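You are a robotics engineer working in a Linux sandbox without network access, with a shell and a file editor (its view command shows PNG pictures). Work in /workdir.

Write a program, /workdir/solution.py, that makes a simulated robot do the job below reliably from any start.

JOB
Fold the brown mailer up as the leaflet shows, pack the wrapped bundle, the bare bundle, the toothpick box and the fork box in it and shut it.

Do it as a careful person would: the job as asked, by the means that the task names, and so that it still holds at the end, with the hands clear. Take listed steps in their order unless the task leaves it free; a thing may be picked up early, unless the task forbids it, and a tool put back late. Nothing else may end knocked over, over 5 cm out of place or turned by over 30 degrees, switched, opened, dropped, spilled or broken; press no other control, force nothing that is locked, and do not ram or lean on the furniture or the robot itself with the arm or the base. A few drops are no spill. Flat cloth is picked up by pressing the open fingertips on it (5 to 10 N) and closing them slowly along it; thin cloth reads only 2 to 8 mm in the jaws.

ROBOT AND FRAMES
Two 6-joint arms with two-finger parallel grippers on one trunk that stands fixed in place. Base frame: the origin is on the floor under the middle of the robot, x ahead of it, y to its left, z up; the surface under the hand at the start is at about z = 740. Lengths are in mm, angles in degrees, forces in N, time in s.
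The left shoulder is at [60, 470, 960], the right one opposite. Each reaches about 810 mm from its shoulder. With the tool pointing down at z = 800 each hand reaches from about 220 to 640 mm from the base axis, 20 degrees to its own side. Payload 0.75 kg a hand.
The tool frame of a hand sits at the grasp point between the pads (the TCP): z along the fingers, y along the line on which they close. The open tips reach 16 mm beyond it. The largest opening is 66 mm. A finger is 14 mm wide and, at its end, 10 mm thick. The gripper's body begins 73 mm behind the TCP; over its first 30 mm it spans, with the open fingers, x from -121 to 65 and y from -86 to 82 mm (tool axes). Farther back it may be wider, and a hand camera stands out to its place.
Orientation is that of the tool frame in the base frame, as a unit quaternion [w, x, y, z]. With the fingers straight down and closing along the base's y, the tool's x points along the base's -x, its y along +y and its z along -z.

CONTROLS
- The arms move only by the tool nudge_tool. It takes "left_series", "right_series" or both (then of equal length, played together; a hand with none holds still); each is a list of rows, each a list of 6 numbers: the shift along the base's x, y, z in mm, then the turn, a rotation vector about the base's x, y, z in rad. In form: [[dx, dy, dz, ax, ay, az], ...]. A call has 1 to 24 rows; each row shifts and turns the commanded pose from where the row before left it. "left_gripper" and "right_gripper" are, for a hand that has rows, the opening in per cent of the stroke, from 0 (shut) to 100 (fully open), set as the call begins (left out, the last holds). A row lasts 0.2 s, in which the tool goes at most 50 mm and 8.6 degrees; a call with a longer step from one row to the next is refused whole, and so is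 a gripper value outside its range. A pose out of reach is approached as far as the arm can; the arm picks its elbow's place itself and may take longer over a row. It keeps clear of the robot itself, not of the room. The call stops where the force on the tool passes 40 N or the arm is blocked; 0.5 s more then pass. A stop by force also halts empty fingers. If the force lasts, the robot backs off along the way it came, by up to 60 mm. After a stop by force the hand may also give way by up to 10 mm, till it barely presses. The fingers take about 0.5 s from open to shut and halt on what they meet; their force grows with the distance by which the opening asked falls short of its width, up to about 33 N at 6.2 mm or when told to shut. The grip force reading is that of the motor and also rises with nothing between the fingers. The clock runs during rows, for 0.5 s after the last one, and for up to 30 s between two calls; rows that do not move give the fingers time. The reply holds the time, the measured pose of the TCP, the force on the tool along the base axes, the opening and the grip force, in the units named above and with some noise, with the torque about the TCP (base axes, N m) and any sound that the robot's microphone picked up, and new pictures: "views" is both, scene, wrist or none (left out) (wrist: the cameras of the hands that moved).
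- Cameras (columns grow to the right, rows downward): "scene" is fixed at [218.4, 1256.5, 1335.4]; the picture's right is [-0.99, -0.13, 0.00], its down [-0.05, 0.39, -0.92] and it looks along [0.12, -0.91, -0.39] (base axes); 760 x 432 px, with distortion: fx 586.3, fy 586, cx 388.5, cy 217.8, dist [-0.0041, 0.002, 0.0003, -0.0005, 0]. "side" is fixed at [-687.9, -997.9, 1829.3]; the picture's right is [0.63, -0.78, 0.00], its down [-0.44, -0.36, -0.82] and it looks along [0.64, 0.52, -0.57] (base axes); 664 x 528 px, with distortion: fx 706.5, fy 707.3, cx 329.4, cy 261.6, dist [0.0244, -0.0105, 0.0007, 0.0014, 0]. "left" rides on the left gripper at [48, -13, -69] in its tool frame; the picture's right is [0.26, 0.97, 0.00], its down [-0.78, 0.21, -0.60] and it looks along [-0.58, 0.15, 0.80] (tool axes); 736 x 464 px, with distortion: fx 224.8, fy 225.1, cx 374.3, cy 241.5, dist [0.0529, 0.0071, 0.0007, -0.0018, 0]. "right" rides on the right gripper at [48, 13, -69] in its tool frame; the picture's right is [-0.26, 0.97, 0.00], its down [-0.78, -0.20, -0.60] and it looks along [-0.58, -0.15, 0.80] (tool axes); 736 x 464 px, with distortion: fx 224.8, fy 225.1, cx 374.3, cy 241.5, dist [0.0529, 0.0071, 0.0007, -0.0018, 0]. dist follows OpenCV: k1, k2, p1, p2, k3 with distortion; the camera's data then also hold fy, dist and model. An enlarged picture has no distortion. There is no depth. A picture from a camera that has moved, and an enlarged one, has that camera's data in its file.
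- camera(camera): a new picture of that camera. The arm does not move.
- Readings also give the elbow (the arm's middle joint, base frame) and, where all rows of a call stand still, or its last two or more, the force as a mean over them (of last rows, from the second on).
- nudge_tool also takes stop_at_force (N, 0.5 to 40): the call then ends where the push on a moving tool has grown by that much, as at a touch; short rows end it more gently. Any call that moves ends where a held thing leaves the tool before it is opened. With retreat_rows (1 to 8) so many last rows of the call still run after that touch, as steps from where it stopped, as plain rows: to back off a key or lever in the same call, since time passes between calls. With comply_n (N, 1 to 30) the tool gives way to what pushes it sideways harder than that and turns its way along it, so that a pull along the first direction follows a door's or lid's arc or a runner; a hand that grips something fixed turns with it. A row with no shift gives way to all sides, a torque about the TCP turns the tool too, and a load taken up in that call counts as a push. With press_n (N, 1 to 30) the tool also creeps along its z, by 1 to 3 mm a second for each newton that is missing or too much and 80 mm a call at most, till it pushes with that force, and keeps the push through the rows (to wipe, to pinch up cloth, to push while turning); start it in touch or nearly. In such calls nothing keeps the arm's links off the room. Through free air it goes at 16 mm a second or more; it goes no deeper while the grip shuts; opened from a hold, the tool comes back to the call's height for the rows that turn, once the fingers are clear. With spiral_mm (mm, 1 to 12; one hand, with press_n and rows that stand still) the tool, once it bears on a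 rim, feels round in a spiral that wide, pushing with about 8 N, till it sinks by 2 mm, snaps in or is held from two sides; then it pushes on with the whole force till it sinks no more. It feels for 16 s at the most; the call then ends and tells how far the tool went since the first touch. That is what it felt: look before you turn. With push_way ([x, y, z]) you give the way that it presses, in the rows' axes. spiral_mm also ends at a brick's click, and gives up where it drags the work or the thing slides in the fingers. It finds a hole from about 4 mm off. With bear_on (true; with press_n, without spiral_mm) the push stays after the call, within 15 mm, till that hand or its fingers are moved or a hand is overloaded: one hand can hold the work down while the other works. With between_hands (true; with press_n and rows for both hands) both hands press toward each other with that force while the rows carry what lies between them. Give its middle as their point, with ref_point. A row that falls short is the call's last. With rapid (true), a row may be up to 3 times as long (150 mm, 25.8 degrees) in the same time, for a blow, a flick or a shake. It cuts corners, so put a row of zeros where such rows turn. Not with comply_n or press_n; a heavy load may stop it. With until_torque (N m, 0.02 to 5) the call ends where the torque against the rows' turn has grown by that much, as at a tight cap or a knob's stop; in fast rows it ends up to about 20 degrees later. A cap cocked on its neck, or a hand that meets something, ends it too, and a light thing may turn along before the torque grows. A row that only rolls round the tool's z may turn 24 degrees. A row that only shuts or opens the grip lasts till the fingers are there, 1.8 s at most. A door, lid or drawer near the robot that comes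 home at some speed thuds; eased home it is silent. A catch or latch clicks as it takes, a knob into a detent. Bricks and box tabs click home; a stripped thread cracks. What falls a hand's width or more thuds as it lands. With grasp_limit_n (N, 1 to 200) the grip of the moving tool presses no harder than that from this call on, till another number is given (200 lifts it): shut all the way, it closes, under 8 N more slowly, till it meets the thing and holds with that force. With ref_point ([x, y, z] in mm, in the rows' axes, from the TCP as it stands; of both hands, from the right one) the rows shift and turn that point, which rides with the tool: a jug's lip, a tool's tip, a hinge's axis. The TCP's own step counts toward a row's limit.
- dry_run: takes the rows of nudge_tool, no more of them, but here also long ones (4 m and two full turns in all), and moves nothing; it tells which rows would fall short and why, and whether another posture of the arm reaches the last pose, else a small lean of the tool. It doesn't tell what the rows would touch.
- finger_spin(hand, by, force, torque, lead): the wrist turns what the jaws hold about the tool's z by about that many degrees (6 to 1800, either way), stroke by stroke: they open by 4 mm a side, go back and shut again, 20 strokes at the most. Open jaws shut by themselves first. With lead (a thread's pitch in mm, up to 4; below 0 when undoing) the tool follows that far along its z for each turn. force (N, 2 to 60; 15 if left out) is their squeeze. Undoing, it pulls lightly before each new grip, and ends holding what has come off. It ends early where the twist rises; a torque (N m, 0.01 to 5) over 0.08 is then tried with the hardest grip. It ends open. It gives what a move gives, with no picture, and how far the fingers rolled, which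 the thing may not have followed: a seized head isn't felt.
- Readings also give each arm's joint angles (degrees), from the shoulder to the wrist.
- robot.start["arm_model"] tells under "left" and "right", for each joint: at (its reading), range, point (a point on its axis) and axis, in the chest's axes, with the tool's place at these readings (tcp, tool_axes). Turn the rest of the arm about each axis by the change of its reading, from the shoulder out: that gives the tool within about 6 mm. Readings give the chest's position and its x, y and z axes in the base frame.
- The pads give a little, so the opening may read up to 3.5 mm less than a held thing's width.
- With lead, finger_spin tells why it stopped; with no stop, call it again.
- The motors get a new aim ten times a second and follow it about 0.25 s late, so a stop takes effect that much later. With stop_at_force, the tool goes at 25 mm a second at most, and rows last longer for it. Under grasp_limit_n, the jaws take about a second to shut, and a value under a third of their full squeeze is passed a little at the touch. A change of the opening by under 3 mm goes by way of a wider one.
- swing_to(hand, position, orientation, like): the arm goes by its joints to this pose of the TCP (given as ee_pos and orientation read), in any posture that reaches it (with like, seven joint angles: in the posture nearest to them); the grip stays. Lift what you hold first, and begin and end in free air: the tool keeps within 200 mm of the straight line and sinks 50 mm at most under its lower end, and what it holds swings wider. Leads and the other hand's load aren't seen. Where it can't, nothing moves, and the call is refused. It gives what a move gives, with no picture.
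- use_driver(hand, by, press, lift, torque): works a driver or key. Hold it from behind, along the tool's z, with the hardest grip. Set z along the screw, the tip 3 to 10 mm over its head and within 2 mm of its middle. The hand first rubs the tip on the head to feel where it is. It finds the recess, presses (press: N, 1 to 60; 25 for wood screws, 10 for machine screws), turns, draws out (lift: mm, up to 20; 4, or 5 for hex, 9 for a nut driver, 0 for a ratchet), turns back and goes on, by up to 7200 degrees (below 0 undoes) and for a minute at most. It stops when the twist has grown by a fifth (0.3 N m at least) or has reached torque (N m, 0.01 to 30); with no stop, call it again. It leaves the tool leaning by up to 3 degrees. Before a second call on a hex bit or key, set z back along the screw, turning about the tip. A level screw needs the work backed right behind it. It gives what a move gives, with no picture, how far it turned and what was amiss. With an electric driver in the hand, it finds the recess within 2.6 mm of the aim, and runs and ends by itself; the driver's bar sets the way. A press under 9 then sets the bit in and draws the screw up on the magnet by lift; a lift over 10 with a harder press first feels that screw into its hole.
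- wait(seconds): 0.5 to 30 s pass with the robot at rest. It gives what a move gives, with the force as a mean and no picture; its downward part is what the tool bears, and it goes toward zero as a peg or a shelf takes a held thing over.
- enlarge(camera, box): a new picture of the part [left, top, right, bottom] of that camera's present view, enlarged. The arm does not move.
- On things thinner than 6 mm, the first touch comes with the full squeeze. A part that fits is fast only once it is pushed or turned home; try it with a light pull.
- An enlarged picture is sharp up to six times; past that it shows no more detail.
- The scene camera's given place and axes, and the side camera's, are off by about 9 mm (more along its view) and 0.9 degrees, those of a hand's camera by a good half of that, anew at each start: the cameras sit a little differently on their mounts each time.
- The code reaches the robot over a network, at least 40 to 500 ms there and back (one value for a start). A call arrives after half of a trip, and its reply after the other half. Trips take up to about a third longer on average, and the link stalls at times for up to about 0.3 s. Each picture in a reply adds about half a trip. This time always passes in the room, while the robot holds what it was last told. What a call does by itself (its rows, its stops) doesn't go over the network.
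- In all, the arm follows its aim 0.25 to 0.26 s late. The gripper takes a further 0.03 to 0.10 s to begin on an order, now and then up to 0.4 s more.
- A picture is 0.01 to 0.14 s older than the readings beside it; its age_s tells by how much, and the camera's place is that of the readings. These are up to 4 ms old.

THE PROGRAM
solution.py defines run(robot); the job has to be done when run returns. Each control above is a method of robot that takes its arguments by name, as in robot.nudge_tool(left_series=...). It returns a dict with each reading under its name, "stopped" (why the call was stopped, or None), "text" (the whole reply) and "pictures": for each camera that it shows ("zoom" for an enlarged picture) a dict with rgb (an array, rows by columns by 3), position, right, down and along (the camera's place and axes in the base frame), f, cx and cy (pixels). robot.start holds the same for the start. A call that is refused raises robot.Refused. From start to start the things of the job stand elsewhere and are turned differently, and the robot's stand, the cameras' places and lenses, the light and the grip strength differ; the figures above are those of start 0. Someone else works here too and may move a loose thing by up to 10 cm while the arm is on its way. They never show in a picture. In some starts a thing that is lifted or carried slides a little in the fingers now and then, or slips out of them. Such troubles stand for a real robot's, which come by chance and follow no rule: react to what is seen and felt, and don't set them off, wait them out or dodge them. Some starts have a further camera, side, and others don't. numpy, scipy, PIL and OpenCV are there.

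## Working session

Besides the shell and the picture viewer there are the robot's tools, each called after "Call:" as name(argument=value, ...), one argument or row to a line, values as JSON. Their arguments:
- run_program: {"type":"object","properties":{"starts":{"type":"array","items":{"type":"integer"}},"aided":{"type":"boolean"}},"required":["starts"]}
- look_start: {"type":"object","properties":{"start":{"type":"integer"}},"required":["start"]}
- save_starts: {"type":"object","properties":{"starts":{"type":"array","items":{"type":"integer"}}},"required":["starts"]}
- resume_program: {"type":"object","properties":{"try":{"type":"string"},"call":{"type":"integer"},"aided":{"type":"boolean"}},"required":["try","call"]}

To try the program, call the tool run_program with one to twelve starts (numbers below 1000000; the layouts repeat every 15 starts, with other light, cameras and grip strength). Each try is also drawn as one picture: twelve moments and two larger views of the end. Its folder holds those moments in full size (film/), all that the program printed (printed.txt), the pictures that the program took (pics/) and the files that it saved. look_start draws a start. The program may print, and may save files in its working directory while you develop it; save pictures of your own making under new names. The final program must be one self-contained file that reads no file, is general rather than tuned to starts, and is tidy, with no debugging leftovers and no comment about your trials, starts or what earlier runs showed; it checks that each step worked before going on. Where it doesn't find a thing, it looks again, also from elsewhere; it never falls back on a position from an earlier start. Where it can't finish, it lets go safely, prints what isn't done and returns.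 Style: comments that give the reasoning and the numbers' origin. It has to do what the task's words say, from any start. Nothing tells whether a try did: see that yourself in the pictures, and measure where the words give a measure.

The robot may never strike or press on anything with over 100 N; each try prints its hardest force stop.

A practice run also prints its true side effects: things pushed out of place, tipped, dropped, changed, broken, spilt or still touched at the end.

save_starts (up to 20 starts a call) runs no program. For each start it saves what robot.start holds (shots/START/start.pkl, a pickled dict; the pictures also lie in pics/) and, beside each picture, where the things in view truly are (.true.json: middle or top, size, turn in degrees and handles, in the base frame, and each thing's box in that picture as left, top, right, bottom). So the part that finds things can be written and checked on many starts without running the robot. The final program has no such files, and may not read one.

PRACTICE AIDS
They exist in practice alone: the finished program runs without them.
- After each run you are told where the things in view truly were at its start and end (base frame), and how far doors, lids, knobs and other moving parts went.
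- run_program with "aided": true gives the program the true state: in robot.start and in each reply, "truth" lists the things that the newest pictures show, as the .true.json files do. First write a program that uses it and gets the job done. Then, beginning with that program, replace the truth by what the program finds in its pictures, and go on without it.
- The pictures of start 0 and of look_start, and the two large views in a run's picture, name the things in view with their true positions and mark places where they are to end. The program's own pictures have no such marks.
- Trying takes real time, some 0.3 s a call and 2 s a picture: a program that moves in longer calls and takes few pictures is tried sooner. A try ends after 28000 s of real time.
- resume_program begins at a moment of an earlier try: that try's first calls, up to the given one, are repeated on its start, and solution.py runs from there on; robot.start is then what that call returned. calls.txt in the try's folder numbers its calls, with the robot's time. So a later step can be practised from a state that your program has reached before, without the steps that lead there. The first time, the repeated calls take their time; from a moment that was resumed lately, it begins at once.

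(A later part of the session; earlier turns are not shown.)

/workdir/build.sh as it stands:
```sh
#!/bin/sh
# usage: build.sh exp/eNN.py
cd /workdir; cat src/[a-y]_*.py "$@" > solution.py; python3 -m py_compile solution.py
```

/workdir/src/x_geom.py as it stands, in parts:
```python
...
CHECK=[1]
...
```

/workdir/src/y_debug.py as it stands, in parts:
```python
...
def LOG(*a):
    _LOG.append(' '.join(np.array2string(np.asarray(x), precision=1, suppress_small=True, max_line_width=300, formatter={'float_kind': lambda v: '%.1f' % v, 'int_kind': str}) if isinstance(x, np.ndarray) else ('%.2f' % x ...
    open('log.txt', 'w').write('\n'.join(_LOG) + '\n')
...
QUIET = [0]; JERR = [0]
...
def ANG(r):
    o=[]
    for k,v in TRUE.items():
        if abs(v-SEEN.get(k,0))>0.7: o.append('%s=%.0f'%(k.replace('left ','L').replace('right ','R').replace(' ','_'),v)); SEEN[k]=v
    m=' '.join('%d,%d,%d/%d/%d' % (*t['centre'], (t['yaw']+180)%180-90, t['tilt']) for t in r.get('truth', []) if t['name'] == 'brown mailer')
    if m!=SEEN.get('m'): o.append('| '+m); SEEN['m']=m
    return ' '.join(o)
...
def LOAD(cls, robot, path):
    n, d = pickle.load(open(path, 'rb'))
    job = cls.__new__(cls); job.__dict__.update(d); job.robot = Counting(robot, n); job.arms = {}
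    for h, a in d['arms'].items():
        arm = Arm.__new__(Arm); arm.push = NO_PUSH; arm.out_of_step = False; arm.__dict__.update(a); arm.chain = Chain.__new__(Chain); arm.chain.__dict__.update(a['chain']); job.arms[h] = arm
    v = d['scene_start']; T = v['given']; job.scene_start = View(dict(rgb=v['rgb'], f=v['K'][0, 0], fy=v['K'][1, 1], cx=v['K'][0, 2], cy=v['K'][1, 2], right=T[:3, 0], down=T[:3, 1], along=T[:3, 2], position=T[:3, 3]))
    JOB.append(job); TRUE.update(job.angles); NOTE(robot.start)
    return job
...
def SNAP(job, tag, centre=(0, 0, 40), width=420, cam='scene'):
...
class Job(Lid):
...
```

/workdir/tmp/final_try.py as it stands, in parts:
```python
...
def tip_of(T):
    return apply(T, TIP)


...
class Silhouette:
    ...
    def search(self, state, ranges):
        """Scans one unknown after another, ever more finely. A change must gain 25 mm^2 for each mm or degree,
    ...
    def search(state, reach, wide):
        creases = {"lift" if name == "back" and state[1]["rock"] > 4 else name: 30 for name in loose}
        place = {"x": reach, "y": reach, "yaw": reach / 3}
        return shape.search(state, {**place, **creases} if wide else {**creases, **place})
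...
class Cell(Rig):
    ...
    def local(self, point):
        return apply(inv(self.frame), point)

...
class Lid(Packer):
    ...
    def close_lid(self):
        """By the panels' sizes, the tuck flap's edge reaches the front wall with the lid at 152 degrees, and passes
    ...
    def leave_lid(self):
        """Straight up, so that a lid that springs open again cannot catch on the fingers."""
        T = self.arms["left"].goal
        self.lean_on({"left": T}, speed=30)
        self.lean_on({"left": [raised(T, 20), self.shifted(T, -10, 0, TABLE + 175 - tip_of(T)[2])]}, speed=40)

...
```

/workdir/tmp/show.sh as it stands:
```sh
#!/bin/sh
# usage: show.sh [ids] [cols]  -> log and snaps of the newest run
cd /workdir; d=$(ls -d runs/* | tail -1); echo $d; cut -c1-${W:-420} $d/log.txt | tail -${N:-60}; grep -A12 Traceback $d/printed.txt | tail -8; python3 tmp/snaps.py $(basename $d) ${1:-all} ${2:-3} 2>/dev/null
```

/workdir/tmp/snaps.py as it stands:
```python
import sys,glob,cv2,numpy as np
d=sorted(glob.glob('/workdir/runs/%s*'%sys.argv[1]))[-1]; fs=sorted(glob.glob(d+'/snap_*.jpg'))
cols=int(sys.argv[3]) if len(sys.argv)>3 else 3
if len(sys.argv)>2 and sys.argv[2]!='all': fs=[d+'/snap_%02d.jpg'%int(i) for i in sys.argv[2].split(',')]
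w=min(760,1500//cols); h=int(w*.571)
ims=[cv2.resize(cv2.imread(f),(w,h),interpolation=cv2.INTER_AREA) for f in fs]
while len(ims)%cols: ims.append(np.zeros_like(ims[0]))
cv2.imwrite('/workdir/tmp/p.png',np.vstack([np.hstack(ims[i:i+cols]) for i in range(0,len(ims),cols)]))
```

```bash
cd /workdir; mkdir -p bak/c15a && cp -r src bak/c15a/; for d in runs/091_*; do echo "$(basename $d | cut -c10-): $(grep -A2 -E '^97' $d/log.txt | cut -c1-60 | tr '\n' ';') $(grep -E '^LOOK.*front=[0-9]+/[0-9]+ back=[0-9]+/[0-9]+ rock' $d/log.txt | tail -1 | cut -c16-30)"; done; grep -hE "HALT|STOPPED|MOVED|again|thud|out of reach" runs/091_*/log.txt | cut -c1-200; for d in runs/091_*; do echo "$(basename $d | cut -c10-): $(grep -E '^STEP' $d/log.txt | awk '{printf "%s ", $2}')"; done
```

```text
355: 97 back=88 lid=10 | 356,55,741/5/0;alone tuck=-1 | 355,55,741/4/0;lid=7 tuck=-5 | 366,55,741/4/0; [372.6 56.6] 4.
356: 97 front=77 back=91 lid=9 tuck=-4 | 363,33,741/3/0;alone ;lid=7 tuck=-5 | 363,32,741/3/0; [366.4 34.7] 4.
357: 97 back=89 lid=11 tuck=-1 | 362,32,741/4/0;alone ;lid=7 tuck=-5 | 366,29,741/2/0; [368.1 25.9] 3.
358: 97 back=88 lid=11 | 357,8,741/5/0;alone tuck=-1 | 356,8,741/5/0;lid=7 tuck=-5 | 368,8,741/4/0; [375.1 10.7] 4.
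359: 97 Router=1 back=90 lid=10 tuck=-2 | 353,14,741/5/0;alone ;lid=7 tuck=-5 | 354,14,741/3/0; [363.8 15.0] 4.
360: 97 back=88 lid=10 tuck=-1 | 353,33,741/5/0;alone | 352,33,741/5/0;lid=7 tuck=-5 | 363,33,741/4/0; [374.4 32.1] 4.
361: 97 back=89 lid=10 tuck=-2 | 360,31,741/4/0;alone | 359,32,741/4/0;front=77 lid=7 tuck=-5 | 365,31,741/2/0; [370.0 31.5] 4.
362: 97 Router=1 back=90 lid=10 tuck=-2 | 355,16,741/4/0;alone | 353,17,742/3/0;lid=7 tuck=-6 | 359,16,741/2/0; [371.7 16.5] 4.
363: 97 back=91 lid=9 tuck=-3 | 353,22,741/4/0;alone ;lid=7 tuck=-4 | 353,21,741/3/0; [365.9 18.2] 4.
364: 97 back=90 lid=10 tuck=-2 | 360,47,741/4/0;alone ;lid=7 tuck=-5 | 366,49,741/3/0; [370.7 49.3] 4.
365: 97 back=90 lid=10 tuck=-2 | 362,39,741/5/0;alone | 362,39,741/4/0;lid=7 tuck=-4 | 365,38,741/3/0; [368.3 34.9] 4.
366: 97 back=91 lid=10 tuck=-2 | 359,-4,741/4/0;alone ;lid=8 tuck=-4 | 363,-4,741/3/0; [372.9 -3.2] 4.
  #433 t=1385.9 L [-18.4 -95.9 97.0] err [15.8 2.1 13.2] F [2 -6 4] op 46.1 R [63.7 -102.5 4.8] err [2.1 -0.8 -1.7] F [0 1 0] STOPPED stopped in row 2 (left hand): the held thing left the tool; the co
  #442 t=1401.8 L [-46.4 -92.4 66.9] err [4.8 5.6 -9.2] F [-3 5 0] op 41.8 R [62.3 -103.2 4.7] err [0.7 -1.5 -1.8] F [0 1 1] STOPPED stopped in row 4 (left hand): the held thing left the tool; the com
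  #468 t=1412.0 L [-40.1 -95.3 68.5] err [13.7 2.7 2.8] F [-1 1 1] op 42.8 R [63.0 -107.6 3.3] err [1.7 -2.5 -3.2] F [8 3 2] STOPPED stopped in row 1 (left hand): the held thing left the tool; the com
  #442 t=1328.5 L [-41.0 -94.6 67.4] err [5.7 3.4 -1.8] F [4 -7 1] op 41.5 R [63.9 -107.3 3.3] err [-0.3 -2.9 -3.2] F [-10 -7 2] STOPPED stopped in row 5 (left hand): the held thing left the tool; the
  #459 t=1333.0 L [-16.8 -95.0 97.0] err [18.6 3.0 15.1] F [-3 4 2] op 44.0 R [64.3 -102.3 3.6] err [-0.2 -1.2 -2.9] F [3 3 -1] STOPPED stopped in row 2 (left hand): the held thing left the tool; the 
  #460 t=1333.8 L [-16.6 -95.5 98.3] err [18.8 2.5 16.4] F [-2 3 2] op 46.0 R [64.4 -102.3 3.7] err [-0.1 -1.2 -2.8] F [2 2 0] STOPPED stopped in row 2 (left hand): the held thing left the tool; the c
  #461 t=1334.9 L [-16.4 -95.9 102.9] err [19.0 2.1 21.0] F [-3 5 2] op 45.0 R [64.4 -102.5 4.0] err [-0.1 -1.4 -2.5] F [3 1 0] STOPPED stopped in row 2 (left hand): the held thing left the tool; the 
  MOVED bare bundle t=513 [459.0 -283.0 750.0] -101.00 -> [410.0 -306.0 750.0] -102.00 0 hands [363.5 110.4 744.1] [392.2 -208.5 782.9]
  #466 t=1404.9 L [-45.7 -97.5 67.4] err [4.5 0.5 -1.1] F [-4 9 -1] op 42.4 R [61.6 -105.2 0.7] err [0.2 -1.9 -5.8] F [-3 -3 1] STOPPED stopped in row 4 (left hand): the held thing left the tool; the 
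  #458 t=1340.1 L [-20.4 -99.8 95.0] err [2.8 -1.8 1.8] F [3 -7 2] op 43.9 R [63.8 -108.2 5.2] err [1.0 -1.5 -1.3] F [-4 -4 2] STOPPED stopped in row 1 (left hand): the held thing left the tool; the c
  #459 t=1342.1 L [-16.8 -96.5 97.9] err [6.5 1.5 4.7] F [0 0 2] op 42.5 R [64.0 -108.1 5.2] err [1.1 -1.4 -1.3] F [-1 -2 2] STOPPED stopped in row 6 (left hand): the held thing left the tool; the com
  #468 t=1355.4 L [-36.4 -93.8 66.2] err [3.5 4.2 -7.6] F [1 -4 2] op 41.8 R [63.7 -108.6 5.2] err [0.9 -1.9 -1.3] F [-3 -3 2] STOPPED stopped in row 5 (left hand): the held thing left the tool; the c
  #469 t=1380.1 L [-39.8 -92.5 65.4] err [5.8 5.5 -4.2] F [-3 8 0] op 42.1 R [63.1 -107.8 4.9] err [-0.4 -1.3 -1.6] F [-3 -1 2] STOPPED stopped in row 5 (left hand): the held thing left the tool; the 
  #452 t=1333.8 L [-36.6 -96.5 72.6] err [10.6 1.5 3.9] F [-3 7 0] op 42.7 R [63.2 -108.6 2.5] err [-1.3 -3.6 -4.0] F [11 6 1] STOPPED stopped in row 1 (left hand): the held thing left the tool; the c
  #488 t=1408.5 L [-34.6 -96.5 66.8] err [1.3 1.5 0.1] F [4 -12 3] op 42.7 R [64.4 -104.2 4.6] err [-0.3 0.5 -1.9] F [4 1 1] STOPPED stopped in row 5 (left hand): the held thing left the tool; the com
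  #438 t=1309.4 L [-24.2 -98.8 81.3] err [6.1 -0.8 -3.2] F [2 -7 4] op 34.8 R [62.9 -104.3 3.8] err [-0.2 0.5 -2.7] F [-9 -6 2] STOPPED stopped in row 2 (left hand): the held thing left the tool; the 
  #470 t=1345.2 L [-39.2 -94.7 67.4] err [4.2 3.3 -1.5] F [4 -7 4] op 42.1 R [62.8 -107.7 3.4] err [0.5 -2.8 -3.1] F [-3 -2 1] STOPPED stopped in row 5 (left hand): the held thing left the tool; the c
355: slide fold_long_walls fold_ears fold_ears fold_side fold_side wrapped bare toothpick fork shut_lid slide right left 
356: slide fold_long_walls fold_ears fold_ears fold_side fold_side wrapped bare toothpick fork shut_lid slide right left right 
357: slide fold_long_walls fold_ears fold_ears fold_side fold_side wrapped bare toothpick fork shut_lid slide right left 
358: slide fold_long_walls fold_ears fold_ears fold_side fold_side wrapped bare toothpick fork shut_lid slide right left left 
359: slide fold_long_walls fold_ears fold_ears fold_side fold_side wrapped bare toothpick fork shut_lid slide right left right 
360: slide fold_long_walls fold_ears fold_ears fold_side fold_side wrapped bare toothpick fork shut_lid slide right left left 
361: slide fold_long_walls fold_ears fold_ears fold_side fold_side wrapped bare toothpick fork shut_lid slide right left right 
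362: slide fold_long_walls fold_ears fold_ears fold_side fold_side wrapped bare toothpick fork shut_lid slide right left left 
363: slide fold_long_walls fold_ears fold_ears fold_side fold_side wrapped bare toothpick fork shut_lid slide right left 
364: slide fold_long_walls fold_ears fold_ears fold_side fold_side wrapped bare toothpick fork shut_lid slide right left right left 
365: slide fold_long_walls fold_ears fold_ears fold_side fold_side wrapped bare toothpick fork shut_lid slide right left shut_lid shut_lid 
366: slide fold_long_walls fold_ears fold_ears fold_side fold_side wrapped bare toothpick fork shut_lid slide right left left 
```

```bash
cd /workdir && cut -c1-190 runs/091_start364/log.txt | sed -n '/^hems/,$p'
```

```text
hems [-25.3 129.6 59.9] [-26.6 -127.7 60.0] Rtop=91 Rinner=89 Ltop=90 Linner=89
LOOK #242 0.004 [375.5 55.0] 4.4 err [2.5 0.7] 0.3 Ltop=77/90 Linner=97/89 Rtop=83/91 Rinner=95/89 | Rtop=91
STEP wrapped bundle t=773
seek wrapped bundle left 0.95 off [2 1 0] -0 t0
 look 0 0.92 off [2 0 0] -0 t0
 look 1 0.94 off [0 0 0] -0 t0
 gripped [-1.1 -2.6 7.2] 25.10 off [ 0 -3  0] -0 t0
 in jaws 0.86 [-1.0 -0.1 7.9] 0.55 off [2 1 1] 1 t12
LOOK #264 0.002 [374.7 55.2] 4.4 err [2.4 0.9] 0.5 Ltop=77/90 Linner=97/89 Rtop=83/91 Rinner=95/89 | | 370,54,741/4/0
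 placed 0.80 [32.4 -3.5 13.0] off [ 3 -2  0] -0 t0
STEP bare bundle t=814
seek bare bundle right 0.84 off [-2 -3  0] 0 t0
 look 0 0.78 off [-1 -2  0] -0 t0
 look 1 0.81 off [-2 -1  0] -1 t0
 gripped [-3.7 0.4 8.4] 24.30 off [-2  0  0] -1 t0
 in jaws 0.94 [-7.1 -0.7 12.3] -2.80 off [ 5  4 -1] -0 t13
LOOK #286 0.003 [374.7 54.9] 4.3 err [2.4 0.6] 0.4 Ltop=77/90 Linner=97/89 Rtop=83/91 Rinner=95/89 | 
 placed 0.75 [-3.6 -5.5 13.0] off [4 2 0] -1 t0
STEP toothpick box t=855
seek toothpick box left 0.94 off [2 0 0] -0 t0
 look 0 0.93 off [1 0 0] 0 t0
 look 1 0.94 off [1 0 0] 0 t0
 gripped [-0.3 -1.3 8.9] 38.30 off [ 0 -2  0] -1 t0
 in jaws 0.94 [-0.0 0.2 10.1] 1.75 off [ 2 -2  0] -1 t12
LOOK #307 0.004 [374.8 55.3] 4.3 err [2.5 0.9] 0.4 Ltop=77/90 Linner=97/89 Rtop=83/91 Rinner=95/89 | 
 placed 0.87 [14.9 55.9 33.0] off [ 3 -3  0] 1 t0
STEP fork box t=892
seek fork box right 0.91 off [-2 -1  0] -1 t0
 look 0 0.93 off [-3  0  0] -0 t0
 look 1 0.95 off [-2  0  0] -0 t0
 gripped [0.4 1.3 7.9] 38.40 off [-1  1  0] 1 t0
 in jaws 0.99 [1.1 -0.0 9.4] 0.95 off [3 1 0] 1 t13
LOOK #329 0.004 [374.9 55.1] 4.3 err [2.5 0.7] 0.4 Ltop=76/90 Linner=97/89 Rtop=83/91 Rinner=95/89 | 
 placed 0.95 [14.0 -48.4 33.0] off [3 2 0] -1 t0
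STEP shut_lid t=932
STEP slide t=935
clamp 24 24 [0.1 -3.2 2.5] [0.6 5.7 3.3]
LOOK #339 0.003 [362.1 36.0] 4.3 err [2.4 -0.4] 0.2 Ltop=76/90 Linner=98/89 Rtop=83/90 Rinner=95/89 | | 357,36,741/4/0
CK 339 real 1477
STEP right wing t=950
right wing 135.00 Rwing=139 lid=-4 | 357,37,741/4/0
LOOK #360 0.005 [360.8 37.6] 4.2 err [2.2 0.2] 0.2 back=86/85 Ltop=76/90 Linner=98/90 Rwing=85/83 Rtop=83/90 Rinner=95/89 | Rwing=83 lid=-0 | 356,37,741/4/0
LOOK #365 0.018 [360.1 37.8] 4.3 err [1.3 0.5] 0.3 Ltop=76/90 Linner=98/90 Rwing=83/83 Rtop=83/90 Rinner=95/89 | 
CK 366 real 1587
STEP left wing t=1037
left wing 135.00 Rtop=90 Ltop=90 Linner=90 Lwing=139 back=86 lid=-4 | 356,36,741/4/0
LOOK #388 0.003 [360.5 35.9] 4.3 err [2.4 -0.5] 0.2 back=87/86 Lwing=87/83 Ltop=76/90 Linner=98/90 Rtop=83/90 Rinner=95/90 | Lwing=83 lid=-1
LOOK #393 0.012 [359.4 36.7] 4.3 err [1.2 0.5] 0.4 Lwing=85/83 Ltop=76/90 Linner=98/90 Rtop=83/90 Rinner=95/90 | 
CK 394 real 1710
STEP right wing t=1128
right wing 144.22 Rinner=90 Rwing=150 back=84 lid=-5 | 356,35,741/4/0
LOOK #413 0.003 [360.6 35.7] 4.2 err [2.3 -0.7] 0.3 back=86/84 Ltop=76/89 Linner=98/90 Rwing=85/90 Rtop=83/90 Rinner=95/90 | Rwing=90 lid=-1 | 356,36,741/4/0
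LOOK #418 0.008 [359.8 36.9] 4.4 err [1.6 0.9] 0.4 Ltop=76/89 Linner=98/90 Rwing=90/90 Rtop=83/90 Rinner=95/90 | 
CK 419 real 1820
STEP left wing t=1203
left wing 141.86 Lwing=149 lid=-6 | 356,35,741/4/0
LOOK #440 0.002 [360.6 34.7] 4.3 err [2.5 -0.7] 0.2 back=86/84 Lwing=91/89 Ltop=76/89 Linner=98/90 Rtop=83/90 Rinner=95/90 | Lwing=89 lid=-1
LOOK #445 0.009 [360.1 35.7] 4.4 err [1.9 0.4] 0.5 Lwing=91/89 Ltop=76/89 Linner=98/90 Rtop=83/90 Rinner=95/90 | 
CK 446 real 1957
pinch 2.10 tuck=-1 | 356,35,742/4/0
tuck bent back=90 tuck=96 | 354,35,741/3/0
lid bent | 356,34,741/3/0
LOOK #467 0.015 [359.6 34.3] 3.6 err [0.9 -2.2] 0.1 lid=29/29 tuck=53/55 Ltop=76/89 Linner=98/90 Rtop=83/89 Rinner=95/90 | back=91 lid=29 tuck=55 | 356,36,741/4/0
CK 467 real 2095
 miss [3.6 1.1 -0.2] strain [2.5 -0.2] lid=34 tuck=60
 miss [-0.5 0.4 0.7] strain [2.2 0.3] lid=36 tuck=68 | 358,38,741/4/0
 miss [-0.2 0.1 -0.1] strain [2.1 0.2] lid=40 tuck=70 | 359,37,741/5/0
 miss [-1.2 -0.0 -0.7] strain [1.2 -0.3] lid=42 tuck=77 | 360,37,741/5/0
 miss [0.8 -0.7 0.9] strain [1.8 0.4] lid=45 tuck=81 | 360,38,741/5/0
 miss [-2.8 -0.1 -3.1] strain [-0.2 -1.8] lid=44 tuck=89 | 360,37,742/5/0
 miss [-3.6 1.5 -2.5] strain [-2.7 -3.5] lid=46 tuck=98 | 358,36,742/6/0
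 miss [-2.9 2.1 -5.4] strain [-4.8 -7.3] tuck=101
LOOK #478 0.041 [361.1 36.1] 5.6 err [0.7 -0.6] 0.0 lid=45/46 tuck=53/101 Ltop=76/89 Linner=98/90 Rtop=83/89 Rinner=95/90 | 
 miss [0.1 1.1 -2.3] strain [-4.7 -8.9] lid=48 tuck=111 | 358,36,741/6/0
 miss [-0.6 1.3 -0.2] strain [-5.1 -9.1] lid=51 tuck=113
 miss [0.8 1.2 -0.0] strain [-4.6 -9.1] lid=56 tuck=111
 miss [1.2 1.4 0.4] strain [-3.7 -8.8] lid=60 tuck=111
 miss [1.2 1.4 0.2] strain [-2.9 -8.6] lid=62
 miss [1.0 1.3 -0.2] strain [-2.2 -8.8] lid=65
 miss [1.0 1.6 -0.2] strain [-1.5 -8.9] lid=68 | 358,36,742/6/0
 miss [0.9 1.9 0.0] strain [-0.9 -8.9] lid=72
crossed
 miss [1.5 0.7 4.2] strain [0.2 -5.9] lid=77 tuck=97 | 358,36,741/6/0
  #488 t=1408.5 L [-34.6 -96.5 66.8] err [1.3 1.5 0.1] F [4 -12 3] op 42.7 R [64.4 -104.2 4.6] err [-0.3 0.5 -1.9] F [4 1 1] STOPPED stopped in row 5 (left hand): the held thing left the too
 miss [-1.1 -1.6 8.6] strain [-0.6 0.0] lid=83 tuck=94
 miss [-0.4 -5.0 8.1] strain [-0.8 5.7] lid=85 tuck=93 | 356,38,741/5/0
 miss [3.2 -5.0 4.8] strain [1.4 9.1] | 354,38,741/5/0
err [-0.5 0.8 -0.2] lid=91 tuck=88
LOOK #504 0.000 [359.0 37.7] 4.7 err [1.9 -0.3] 0.1 lid=93/91 tuck=88/88 Ltop=76/89 Linner=98/90 Rtop=83/89 Rinner=95/90 | | 355,38,741/5/0
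CK 504 real 2253
END true [35  0 13] yaw -175 tilt 0 true [-9 -7 13] yaw 4 tilt 0 true [11 60 33] yaw -82 tilt 0 true [ 11 -48  33] yaw 99 tilt 0 real 2253
```

```bash
cd /workdir && cut -c1-200 runs/091_start365/log.txt | sed -n '/^STEP shut_lid/,$p' | sed 's/ [LR]top=[0-9/]*//g; s/ [LR]inner=[0-9/]*//g'; ls runs/091_start365/ | tr '\n' ' '
```

```text
STEP shut_lid t=983
STEP slide t=988
clamp 24 24 [1.7 -3.9 2.9] [-1.1 2.7 1.7]
LOOK #342 0.007 [361.7 34.5] 3.5 err [2.9 -0.4] -0.0 tuck=3/-1 | | 359,37,741/4/0
CK 342 real 1550
STEP right wing t=1004
right wing 135.00 Rwing=146 back=87 lid=-4
LOOK #363 0.005 [361.0 35.0] 3.5 err [2.2 0.3] -0.0 back=87/87 tuck=3/-1 Rwing=85/87 | Rwing=87 lid=-1
LOOK #368 0.021 [359.5 34.4] 3.4 err [0.8 -0.3] -0.2 Rwing=88/87 | 
CK 369 real 1655
STEP left wing t=1096
left wing 135.00 Lwing=149 lid=-4 | 359,36,741/4/0
LOOK #391 0.003 [360.5 33.4] 3.5 err [2.4 0.6] -0.2 back=88/87 Lwing=91/89 | Lwing=89 lid=-1 | 358,35,741/4/0
LOOK #396 0.019 [358.7 32.3] 3.5 err [0.5 -0.4] -0.2 Lwing=90/89 | 
CK 397 real 1772
pinch 1.90 tuck=1 | 359,35,742/4/0
tuck bent back=90 tuck=97 | 359,35,741/3/0
lid bent Rwing=88 back=90 | 361,33,741/3/0
LOOK #418 0.006 [361.9 32.2] 3.8 err [1.1 -1.5] 0.2 lid=30/30 tuck=53/55 | Rwing=87 back=91 lid=30 tuck=55 | 361,36,741/4/0
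CK 418 real 1887
 miss [0.8 1.0 2.5] strain [0.6 1.8] lid=36 tuck=62 | 361,35,741/4/0
 miss [0.0 1.3 -2.5] strain [0.6 0.0] lid=38
 miss [-0.4 1.4 -3.0] strain [0.3 -2.1] lid=40 tuck=70
 miss [0.1 1.4 -2.3] strain [0.4 -3.7] lid=42 tuck=78
 miss [0.0 1.8 -2.5] strain [0.4 -5.4] lid=44 tuck=86 | 361,35,742/4/0
 miss [0.1 2.6 -0.1] strain [0.5 -5.4] Rwing=88 lid=47 tuck=96 | 361,34,742/5/0
 miss [-0.6 3.7 -2.3] strain [0.1 -7.0] tuck=103 | 360,33,742/6/0
 miss [-0.2 3.8 -1.6] strain [-0.1 -8.2] lid=50 tuck=112
LOOK #429 0.006 [360.9 32.6] 5.0 err [1.6 1.4] -0.5 lid=51/50 tuck=111/112 | 
 miss [2.6 3.5 1.0] strain [1.7 -7.5] lid=54 tuck=115 | 360,33,741/6/0
 miss [1.7 3.6 -0.0] strain [2.9 -7.5] 
 miss [-0.8 4.3 -0.6] strain [2.3 -7.9] tuck=119 | 359,33,741/6/0
 miss [-5.2 3.1 1.1] strain [-1.3 -7.1] lid=55 tuck=123 | 360,33,741/5/0
 miss [-7.7 0.7 -0.1] strain [-6.7 -7.2] tuck=125 | 359,35,741/6/0
 miss [-7.3 -0.3 -1.8] strain [-11.8 -8.4] lid=57 tuck=135 | 355,36,741/5/0
 miss [-3.8 -0.9 -2.8] strain [-14.4 -10.3] lid=60 tuck=132 | 353,36,741/5/0
 miss [-3.2 0.0 -7.3] strain [-16.7 -15.4] tuck=140 | 350,35,741/5/0
crossed
  #438 t=1309.4 L [-24.2 -98.8 81.3] err [6.1 -0.8 -3.2] F [2 -7 4] op 34.8 R [62.9 -104.3 3.8] err [-0.2 0.5 -2.7] F [-9 -6 2] STOPPED stopped in row 2 (left hand): the held thing left the tool; the 
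 miss [9.0 0.4 10.7] strain [-10.4 -8.0] lid=54 tuck=130 | 350,35,741/6/0
 miss [6.8 -0.1 8.3] strain [-5.6 -2.2] lid=53 | 351,35,741/6/0
 miss [-0.2 -2.4 3.5] strain [-5.7 0.3] | 355,38,741/6/0
 miss [-1.3 -2.2 2.3] strain [-6.7 1.9] lid=56 | 356,37,741/6/0
 miss [-1.0 -2.7 1.5] strain [-7.4 3.0] lid=58 | 356,38,741/6/0
 miss [-0.9 -3.1 0.2] strain [-8.0 3.1] lid=61 tuck=129 | 356,39,741/6/0
 miss [-1.0 -3.1 -0.4] strain [-8.7 2.8] lid=64
 miss [-0.5 -2.9 -1.1] strain [-9.0 2.0] lid=67
crossed
 miss [-0.2 -6.3 0.6] strain [-9.2 2.5] Rwing=88 lid=71 tuck=122 | 353,41,741/5/0
 miss [1.6 -5.0 0.5] strain [-8.1 2.8] lid=73 tuck=116 | 350,39,741/5/0
 miss [-2.1 -4.5 -2.5] strain [-9.5 1.1] tuck=112 | 350,38,741/5/0
 miss [-2.2 -3.2 -3.4] strain [-11.0 -1.3] lid=74 tuck=107 | 347,36,741/5/0
err [-1.8 -0.9 0.1] lid=91 tuck=88 | 350,34,741/6/0
LOOK #463 0.000 [351.9 31.6] 5.9 err [1.4 0.2] 0.2 lid=79/80 tuck=86/96 | lid=80 tuck=96 | 351,34,741/6/0
CK 463 real 2081
STEP shut_lid t=1386
err [-3.2 -0.4 -0.8] lid=91 tuck=88 | 351,33,741/6/0
LOOK #476 0.000 [352.5 30.7] 6.0 err [1.6 -0.5] 0.0 lid=79/80 tuck=86/96 | lid=80 tuck=96
CK 476 real 2173
STEP shut_lid t=1446
err [-1.9 -1.6 -0.7] lid=91 tuck=88 | 352,33,741/6/0
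LOOK #489 0.000 [353.3 30.5] 6.0 err [1.5 -0.0] 0.0 lid=93/91 tuck=88/88 |
CK 489 real 2263
END true [33  2 13] yaw -175 tilt 0 true [-2 -3 13] yaw 4 tilt 0 true [16 61 33] yaw -84 tilt 0 true [ 14 -41  33] yaw 96 tilt 0 real 2263
calls.txt ck_019.pkl ck_028.pkl ck_087.pkl ck_112.pkl ck_137.pkl ck_183.pkl ck_234.pkl ck_342.pkl ck_369.pkl ck_397.pkl ck_418.pkl ck_463.pkl ck_476.pkl ck_489.pkl film film.png log.txt pics printed.txt shot_028.pkl shot_047.pkl shot_062.pkl shot_087.pkl shot_112.pkl shot_137.pkl shot_183.pkl shot_234.pkl shot_244.pkl shot_266.pkl shot_288.pkl shot_310.pkl shot_332.pkl shot_342.pkl shot_363.pkl shot_368.pkl shot_391.pkl shot_396.pkl shot_418.pkl shot_429.pkl shot_463.pkl shot_476.pkl shot_489.pkl solution.py 
```

```bash
cd /workdir && cat > tmp/lidstat.py <<'E'
import re,glob,sys
for d in sorted(sum((glob.glob('runs/%s_*'%a) for a in sys.argv[1:]),[])):
    L=open(d+'/log.txt').read().split('\n'); i0=[i for i,l in enumerate(L) if l.startswith('lid bent')]
    if not i0: continue
    lid=tuck=0; out=[]; ph=0; look=''
    for l in L[i0[-1]:]:
        t=l.split('|')[1] if l.startswith('LOOK') else l
        m=re.search(r' lid=(-?\d+)',t); lid=int(m[1]) if m else lid
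        m=re.search(r' tuck=(-?\d+)',t); tuck=int(m[1]) if m else tuck
        if l.startswith('LOOK'):
            ph+=1
            if ph==2: look=' '.join([l.split()[1],l.split()[2],re.search(r'err \[\S+',l)[0][5:],*re.findall(r'(?:lid|tuck)=(\d+/\d+)',l)])
        if l.startswith('crossed'): out.append('|')
        if l.startswith(' miss') and ph==2 and '|' not in out: out.append('%d/%d(%.0f)'%(lid,tuck,float(re.search(r'\[(\S+)',l)[1])))
    print(d[-3:],look,':',*out[:9])
E
python3 tmp/lidstat.py 084 091
```

```text
331 #427 0.000 1.0 49/49 109/108 : 53/111(2) 53/111(1) 56/115(0) 58/116(-1) 61/116(-1) 64/116(-1) 68/116(-0) 70/116(-0) |
332 #455 0.002 0.5 50/50 101/109 : 52/111(4) 53/113(2) 56/117(-0) 59/117(0) 62/117(-0) 64/118(-0) 68/118(-1) 71/118(-1) |
333 #428 0.000 1.1 46/46 110/108 : 50/112(2) 50/112(1) 56/116(0) 58/116(-0) 61/116(0) 64/116(-0) 67/116(0) 70/116(0) |
334 #455 0.002 -0.3 54/53 100/96 : 53/98(2) 55/100(2) 60/102(1) 65/100(3) 68/100(2) 71/100(2) 74/100(2) 77/100(1) |
335 #456 0.000 0.2 51/51 103/102 : 55/103(6) 56/111(3) 58/115(1) 63/117(1) 64/117(0) 66/117(-0) 70/118(-0) 71/119(-2) |
336 #451 0.023 1.4 47/48 101/107 : 52/111(2) 52/111(2) 55/114(0) 58/114(-0) 60/114(-0) 63/114(-0) 66/114(0) 69/114(0) |
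337 #480 0.014 0.7 45/45 107/105 : 47/109(-1) 49/112(-2) 55/110(0) 58/110(0) 62/110(1) 64/110(1) 67/110(1) 70/107(2) |
338 #425 0.010 0.7 43/44 100/104 : 48/107(0) 53/110(1) 55/108(1) 59/107(1) 61/107(2) 64/107(2) 67/107(1) 71/107(1) |
339 #454 0.000 0.6 49/50 112/110 : 52/115(1) 52/116(1) 57/118(-0) 57/118(-2) 60/119(-2) 63/119(-2) 65/119(-1) 68/117(-0) |
340 #502 0.000 1.4 49/49 101/99 : 48/115(-4) 51/119(-6) 54/116(-4) 58/115(-1) 62/115(0) 65/115(0) 67/115(1) 76/108(3) |
341 #454 0.002 0.9 51/49 102/104 : 52/109(4) 52/109(3) 57/116(0) 59/116(0) 58/109(-2) 58/132(-8) 58/125(-8) 68/125(-4) |
342 #453 0.000 0.5 52/51 108/109 : 55/116(3) 55/118(2) 55/120(-1) 58/121(-1) 61/121(-2) 64/121(-1) 66/121(-1) 70/121(-1) |
355 #429 0.000 1.8 45/47 108/104 : 46/123(-5) 46/125(-6) 48/125(-4) 55/121(0) 59/121(1) 63/119(1) 66/119(0) 69/118(-0) |
356 #456 0.000 0.7 49/50 101/100 : 54/111(3) 54/111(3) 56/119(-0) 60/119(-0) 61/119(-1) 63/119(-1) 66/119(-1) 67/119(-1) |
357 #431 0.006 1.1 49/50 101/114 : 51/117(2) 51/117(1) 53/120(-2) 56/120(-1) 59/120(-1) 62/120(-1) 65/120(-1) 68/120(-1) |
358 #459 0.000 1.8 48/48 100/105 : 52/111(3) 52/111(2) 55/114(0) 58/114(1) 63/114(2) 65/114(1) 68/115(1) 71/118(-1) |
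359 #455 0.083 0.4 45/46 102/106 : 46/118(-3) 46/122(-4) 49/121(-5) 45/112(-6) 73/108(6) 75/106(6) 76/103(6) 76/103(5) |
360 #454 0.000 1.1 49/49 112/111 : 53/115(2) 53/115(2) 54/119(-1) 58/119(-1) 62/119(-1) 65/119(-1) 68/119(-1) 70/119(-1) |
361 #456 0.000 1.2 50/46 100/110 : 47/108(-0) 52/113(-0) 56/112(0) 59/112(0) 62/112(0) 65/112(0) 68/112(0) 71/112(0) |
362 #458 0.003 1.1 49/50 101/109 : 53/113(2) 53/115(2) 55/119(-2) 58/119(-2) 61/119(-2) 64/119(-2) 67/119(-1) 70/119(-1) |
363 #440 0.000 0.8 46/46 109/108 : 50/110(1) 50/110(1) 60/112(3) 63/112(3) 66/112(2) 68/112(1) 71/112(1) 74/113(0) |
364 #478 0.041 0.7 45/46 53/101 : 48/111(0) 51/113(-1) 56/111(1) 60/111(1) 62/111(1) 65/111(1) 68/111(1) 72/111(1) |
365 #429 0.006 1.6 51/50 111/112 : 54/115(3) 54/115(2) 54/119(-1) 55/123(-5) 55/125(-8) 57/135(-7) 60/132(-4) 60/140(-3) |
366 #459 0.003 0.9 46/48 101/107 : 51/110(2) 51/110(1) 54/112(0) 57/112(0) 60/112(0) 63/112(1) 65/114(0) 69/114(0) |
```

```bash
cd /workdir && cat > exp/e92.py <<'E'


CKS={'365':'091_start365/ck_418.pkl'}
def go(robot):
    QUIET[0]=1; CHECK[0]=0
    j=LOAD(Job,robot,'/workdir/runs/'+CKS['365'])
    lo=Job.lean_on; n=[0]
    def lean(s,paths,**k):
        lo(s,paths,**k); n[0]+=1
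        if n[0] in (10,12,14,15,16,17):
            r=s.robot.camera(camera='left'); cv2.imwrite('hand_%02d.jpg'%n[0],r['pictures']['left']['rgb'][...,::-1])
            LOG('  L',s.local(tip_of(s.arms['left'].pose)),s.arms['left'].opening,np.round(s.arms['left'].force),ANG(r))
            SNAP(s,'n%d'%n[0],(-10,-98,85),190)
    Job.lean_on=lean
    j.close_lid(); j.leave_lid(); SNAP(j,'end',(0,-98,70),250)
E
./build.sh exp/e92.py
```

```text
(no output)
```

Call:
resume_program(
  try="091_start365",
  call=418,
  aided=true,
)

```text
start 365: the program ran to its end; ended at 1368 s after 50 calls; force stops 0; side effects: none; picture: runs/092_start365/film.png
truly, at the start (base frame, mm): brown mailer middle [380.0, 41.0, 741.0], turned -90.0 degrees; wrapped bundle middle [555.0, 271.0, 750.0], turned -117.0 degrees; brown mailer inside top [384.0, 41.0, 743.0], turned -90.0 degrees; bare bundle middle [467.0, -269.0, 750.0], turned -78.0 degrees; toothpick box middle [413.0, 426.0, 750.0], turned 31.0 degrees; fork box middle [370.0, -360.0, 750.0], turned -12.0 degrees; brown mailer left outer wall middle [379.0, 207.0, 741.0], turned to 0.0 degrees (shut 90.0, open 0.0); brown mailer left wall top middle [379.0, 239.0, 741.0], turned to 0.0 degrees (shut 90.0, open 0.0); brown mailer left inner wall middle [378.0, 270.0, 741.0], turned to 0.0 degrees (shut 90.0, open 0.0); brown mailer left front ear middle [296.0, 198.0, 741.0], turned to -0.0 degrees (shut 90.0, open 0.0); brown mailer left back ear middle [462.0, 200.0, 741.0], turned to 0.0 degrees (shut 90.0, open 0.0); brown mailer right inner wall middle [382.0, -188.0, 741.0], turned to 0.0 degrees (shut 90.0, open 0.0); brown mailer right wall top middle [382.0, -157.0, 741.0], turned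 to 0.0 degrees (shut 90.0, open 0.0); brown mailer right outer wall middle [382.0, -125.0, 741.0], turned to 0.0 degrees (shut 90.0, open 0.0); brown mailer right front ear middle [299.0, -118.0, 741.0], turned to -0.0 degrees (shut 90.0, open 0.0); brown mailer right back ear middle [464.0, -117.0, 741.0], turned to 0.0 degrees (shut 90.0, open 0.0)
truly, at the end (base frame, mm): brown mailer middle [348.0, 27.0, 741.0], turned -83.0 degrees; wrapped bundle middle [385.0, 35.0, 753.0], turned -172.0 degrees; brown mailer inside top [352.0, 27.0, 743.0], turned -83.0 degrees; bare bundle middle [351.0, 24.0, 753.0], turned 6.0 degrees; toothpick box middle [361.0, 89.0, 773.0], turned -83.0 degrees; fork box middle [373.0, -13.0, 773.0], turned 98.0 degrees; brown mailer right inner wall middle [365.0, -103.0, 771.0], turned to 89.4 degrees (shut 90.0, open 0.0); brown mailer right outer wall middle [366.0, -110.0, 770.0], turned to 89.5 degrees (shut 90.0, open 0.0); brown mailer right wall top middle [365.0, -106.0, 799.0], turned to 89.8 degrees (shut 90.0, open 0.0); brown mailer right lid wing middle [365.0, -98.0, 823.0], turned to 89.7 degrees (shut 90.0, open 0.0); brown mailer back wall middle [402.0, 34.0, 770.0], turned to 91.3 degrees (shut 90.0, open 0.0); brown mailer right front ear middle [331.0, -111.0, 771.0], turned to 89.4 degrees (shut 90.0, open 0.0); brown mailer tuck flap middle [307.0, 22.0, 860.0], turned to 83.5 degrees (shut 90.0, open 0.0); brown mailer lid middle [364.0, 29.0, 837.0], turned to 43.0 degrees (shut 90.0, open 0.0); brown mailer front wall middle [290.0, 19.0, 770.0], turned to 84.1 degrees (shut 90.0, open 0.0); brown mailer left back ear middle [361.0, 164.0, 768.0], turned to 89.5 degrees (shut 90.0, open 0.0)
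truly, parts that move: brown mailer left outer wall turns from 90 (shut) to 0 (open) degrees: 0 at the start, 0 to 90 on the way, 89.5 at the end; brown mailer left wall top turns from 90 (shut) to 0 (open) degrees: 0 at the start, 0 to 91.7 on the way, 89.2 at the end; brown mailer left inner wall turns from 90 (shut) to 0 (open) degrees: 0 at the start, 0 to 108.2 on the way, 90.1 at the end; brown mailer left front ear turns from 90 (shut) to 0 (open) degrees: -0 at the start, -0 to 130.3 on the way, 89.4 at the end; brown mailer left back ear turns from 90 (shut) to 0 (open) degrees: 0 at the start, 0 to 135.4 on the way, 89.5 at the end; brown mailer right inner wall turns from 90 (shut) to 0 (open) degrees: 0 at the start, 0 to 112.5 on the way, 89.4 at the end; brown mailer right wall top turns from 90 (shut) to 0 (open) degrees: 0 at the start, 0 to 90.5 on the way, 89.8 at the end; brown mailer right outer wall turns from 90 (shut) to 0 (open) degrees: 0 at the start, 0 to 91.1 on the way, 89.5 at the end
```

```bash
cd /workdir && W=200 N=70 sh tmp/show.sh all 3
```

```text
runs/092_start365
 miss [0.6 0.8 4.0] strain [0.4 2.8] Rback_ear=90 Rinner=89 Router=90 Rtop=90 Rwing=90 Rfront_ear=89 back=91 lid=36 Lwing=88 front=84 tuck=63 Lfront_ear=89 Lback_ear=90 Louter=90 Ltop=76 Linner=97 | 3
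 miss [-0.4 1.3 -2.3] strain [0.2 1.1] lid=37
 miss [0.1 1.4 -3.3] strain [0.2 -1.2] lid=40 tuck=69 | 363,34,741/4/0
 miss [-0.1 1.6 -2.3] strain [0.2 -2.8] lid=42 tuck=77
 miss [2.7 1.4 0.8] strain [2.1 -2.2] lid=46 tuck=82
 miss [0.1 1.6 -1.5] strain [2.2 -3.3] tuck=92 | 363,34,742/4/0
 miss [-1.5 1.5 -2.7] strain [1.1 -5.2] lid=47 tuck=102
 miss [-2.9 1.7 -1.0] strain [-0.9 -5.9] lid=49 tuck=114 | 363,34,741/4/0
LOOK #429 0.005 [364.2 33.0] 4.2 err [1.9 1.0] -0.3 lid=51/49 tuck=111/115 Rtop=83/90 Rinner=95/89 | tuck=115 | 363,34,742/5/0
 miss [0.9 2.7 0.6] strain [-0.3 -5.4] lid=51 tuck=117
  L [-17.8 -101.7 96.5] 42.60 [-3.0 -5.0 7.0] lid=50 tuck=133 | 362,35,742/5/0
SNAP 1 n10 lid=48 tuck=126 | 362,35,741/4/0 L [0.8 -3.7 3.7] op42.6 R [1.2 -0.4 -3.3] op0.3
 miss [-0.5 3.7 1.8] strain [-0.6 -4.2] | 363,34,741/5/0
 miss [-9.2 -1.0 -0.8] strain [-7.1 -4.7] lid=47 tuck=131 | 361,37,741/5/0
  L [-14.0 -96.7 92.0] 39.50 [10.0 -17.0 2.0] lid=49 tuck=134 | 359,38,741/4/0
SNAP 2 n12 lid=48 tuck=127 | 359,38,741/5/0 L [15.0 1.3 7.3] op39.5 R [1.0 -0.5 -3.2] op0.3
 miss [-7.9 -1.4 -2.5] strain [-12.6 -6.5] | 359,38,741/4/0
 miss [-3.6 -1.1 -3.0] strain [-15.1 -8.6] lid=52 tuck=135 | 356,38,741/4/0
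  L [-22.7 -96.8 85.4] 39.80 [10.0 -18.0 7.0] lid=55 | 353,38,741/4/0
SNAP 3 n14 | 352,37,741/4/0 L [17.2 1.2 12.8] op39.8 R [1.0 -0.5 -3.2] op0.3
 miss [-2.0 -1.2 -4.2] strain [-16.6 -11.5] | 353,38,741/4/0
  L [-26.4 -98.1 79.4] 45.00 [6.0 -13.0 3.0] lid=58 tuck=129 | 351,37,741/4/0
SNAP 4 n15 tuck=134 | 350,36,741/4/0 L [16.0 -0.1 14.0] op45.0 R [1.0 -0.5 -3.2] op0.3
 miss [0.5 0.1 -2.5] strain [-16.2 -13.2] | 351,37,741/4/0
  L [-28.0 -99.6 76.9] 39.60 [2.0 -6.0 8.0] lid=61 tuck=139 | 349,35,741/4/0
SNAP 5 n16 tuck=136 L [15.0 -1.6 17.5] op39.6 R [1.0 -0.5 -3.2] op0.3
 miss [1.2 1.6 -4.2] strain [-15.3 -16.2] 
crossed
  L [-14.1 -96.8 91.1] 42.60 [-12.0 20.0 3.0] lid=39 tuck=141 | 346,35,741/5/0
SNAP 6 n17  L [14.9 1.2 7.4] op42.6 R [0.9 -0.5 -3.2] op0.3
 miss [0.4 -1.2 8.8] strain [-15.0 -10.0] 
 miss [0.3 -2.6 6.6] strain [-14.8 -5.4] | 345,37,741/4/0
 miss [-0.6 -2.7 1.7] strain [-15.2 -4.2] | 344,37,741/4/0
 miss [-0.2 -2.8 0.3] strain [-15.4 -4.0] lid=41
 miss [-0.1 -2.7 -1.2] strain [-15.4 -4.9] lid=44 tuck=140
 miss [0.1 -2.5 -2.5] strain [-15.3 -6.6] lid=48
 miss [0.5 -1.7 -3.9] strain [-14.9 -9.4] lid=51 | 344,36,741/4/0
 miss [0.2 -0.2 -3.2] strain [-14.8 -11.6] lid=56 tuck=142 | 344,36,741/5/0
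crossed
 miss [-5.2 -0.4 -3.6] strain [-18.0 -14.2] tuck=140 | 342,36,741/4/0
 miss [-8.4 -0.5 -7.7] strain [-18.0 -18.0] lid=53 tuck=139 | 341,35,741/4/0
 miss [-8.3 1.4 -12.1] strain [-18.0 -18.0] lid=49 | 336,33,741/4/0
 miss [-9.5 3.2 -17.4] strain [-18.0 -18.0] lid=45 tuck=138 | 331,31,741/4/0
err [-0.4 -7.0 14.4] lid=71 tuck=110 | 344,25,742/7/1
SNAP 7 end lid=43 tuck=84 | 348,27,741/7/0 L [2.5 -1.2 8.1] op59.9 R [0.7 -0.7 -3.3] op0.3
```

```bash
cd /workdir; python3 - <<'E'
import cv2,glob,numpy as np
d='runs/092_start365/'
a=[cv2.imread(p) for p in sorted(glob.glob(d+'snap_*.jpg'))]
b=[cv2.imread(p) for p in sorted(glob.glob(d+'hand_*.jpg'))]
print([x.shape for x in a+b])
a=[cv2.resize(x,(620,352)) for x in a[:6]]
cv2.imwrite('tmp/v.png',np.vstack([np.hstack(a[:3]),np.hstack(a[3:6])]))
b=[b[i][60:464,120:640] for i in (0,1,4)]
cv2.imwrite('tmp/v2.png',np.hstack(b))
E
```

```text
[(434, 760, 3), (434, 760, 3), (434, 760, 3), (434, 760, 3), (434, 760, 3), (434, 760, 3), (434, 760, 3), (464, 736, 3), (464, 736, 3), (464, 736, 3), (464, 736, 3), (464, 736, 3), (464, 736, 3)]
```

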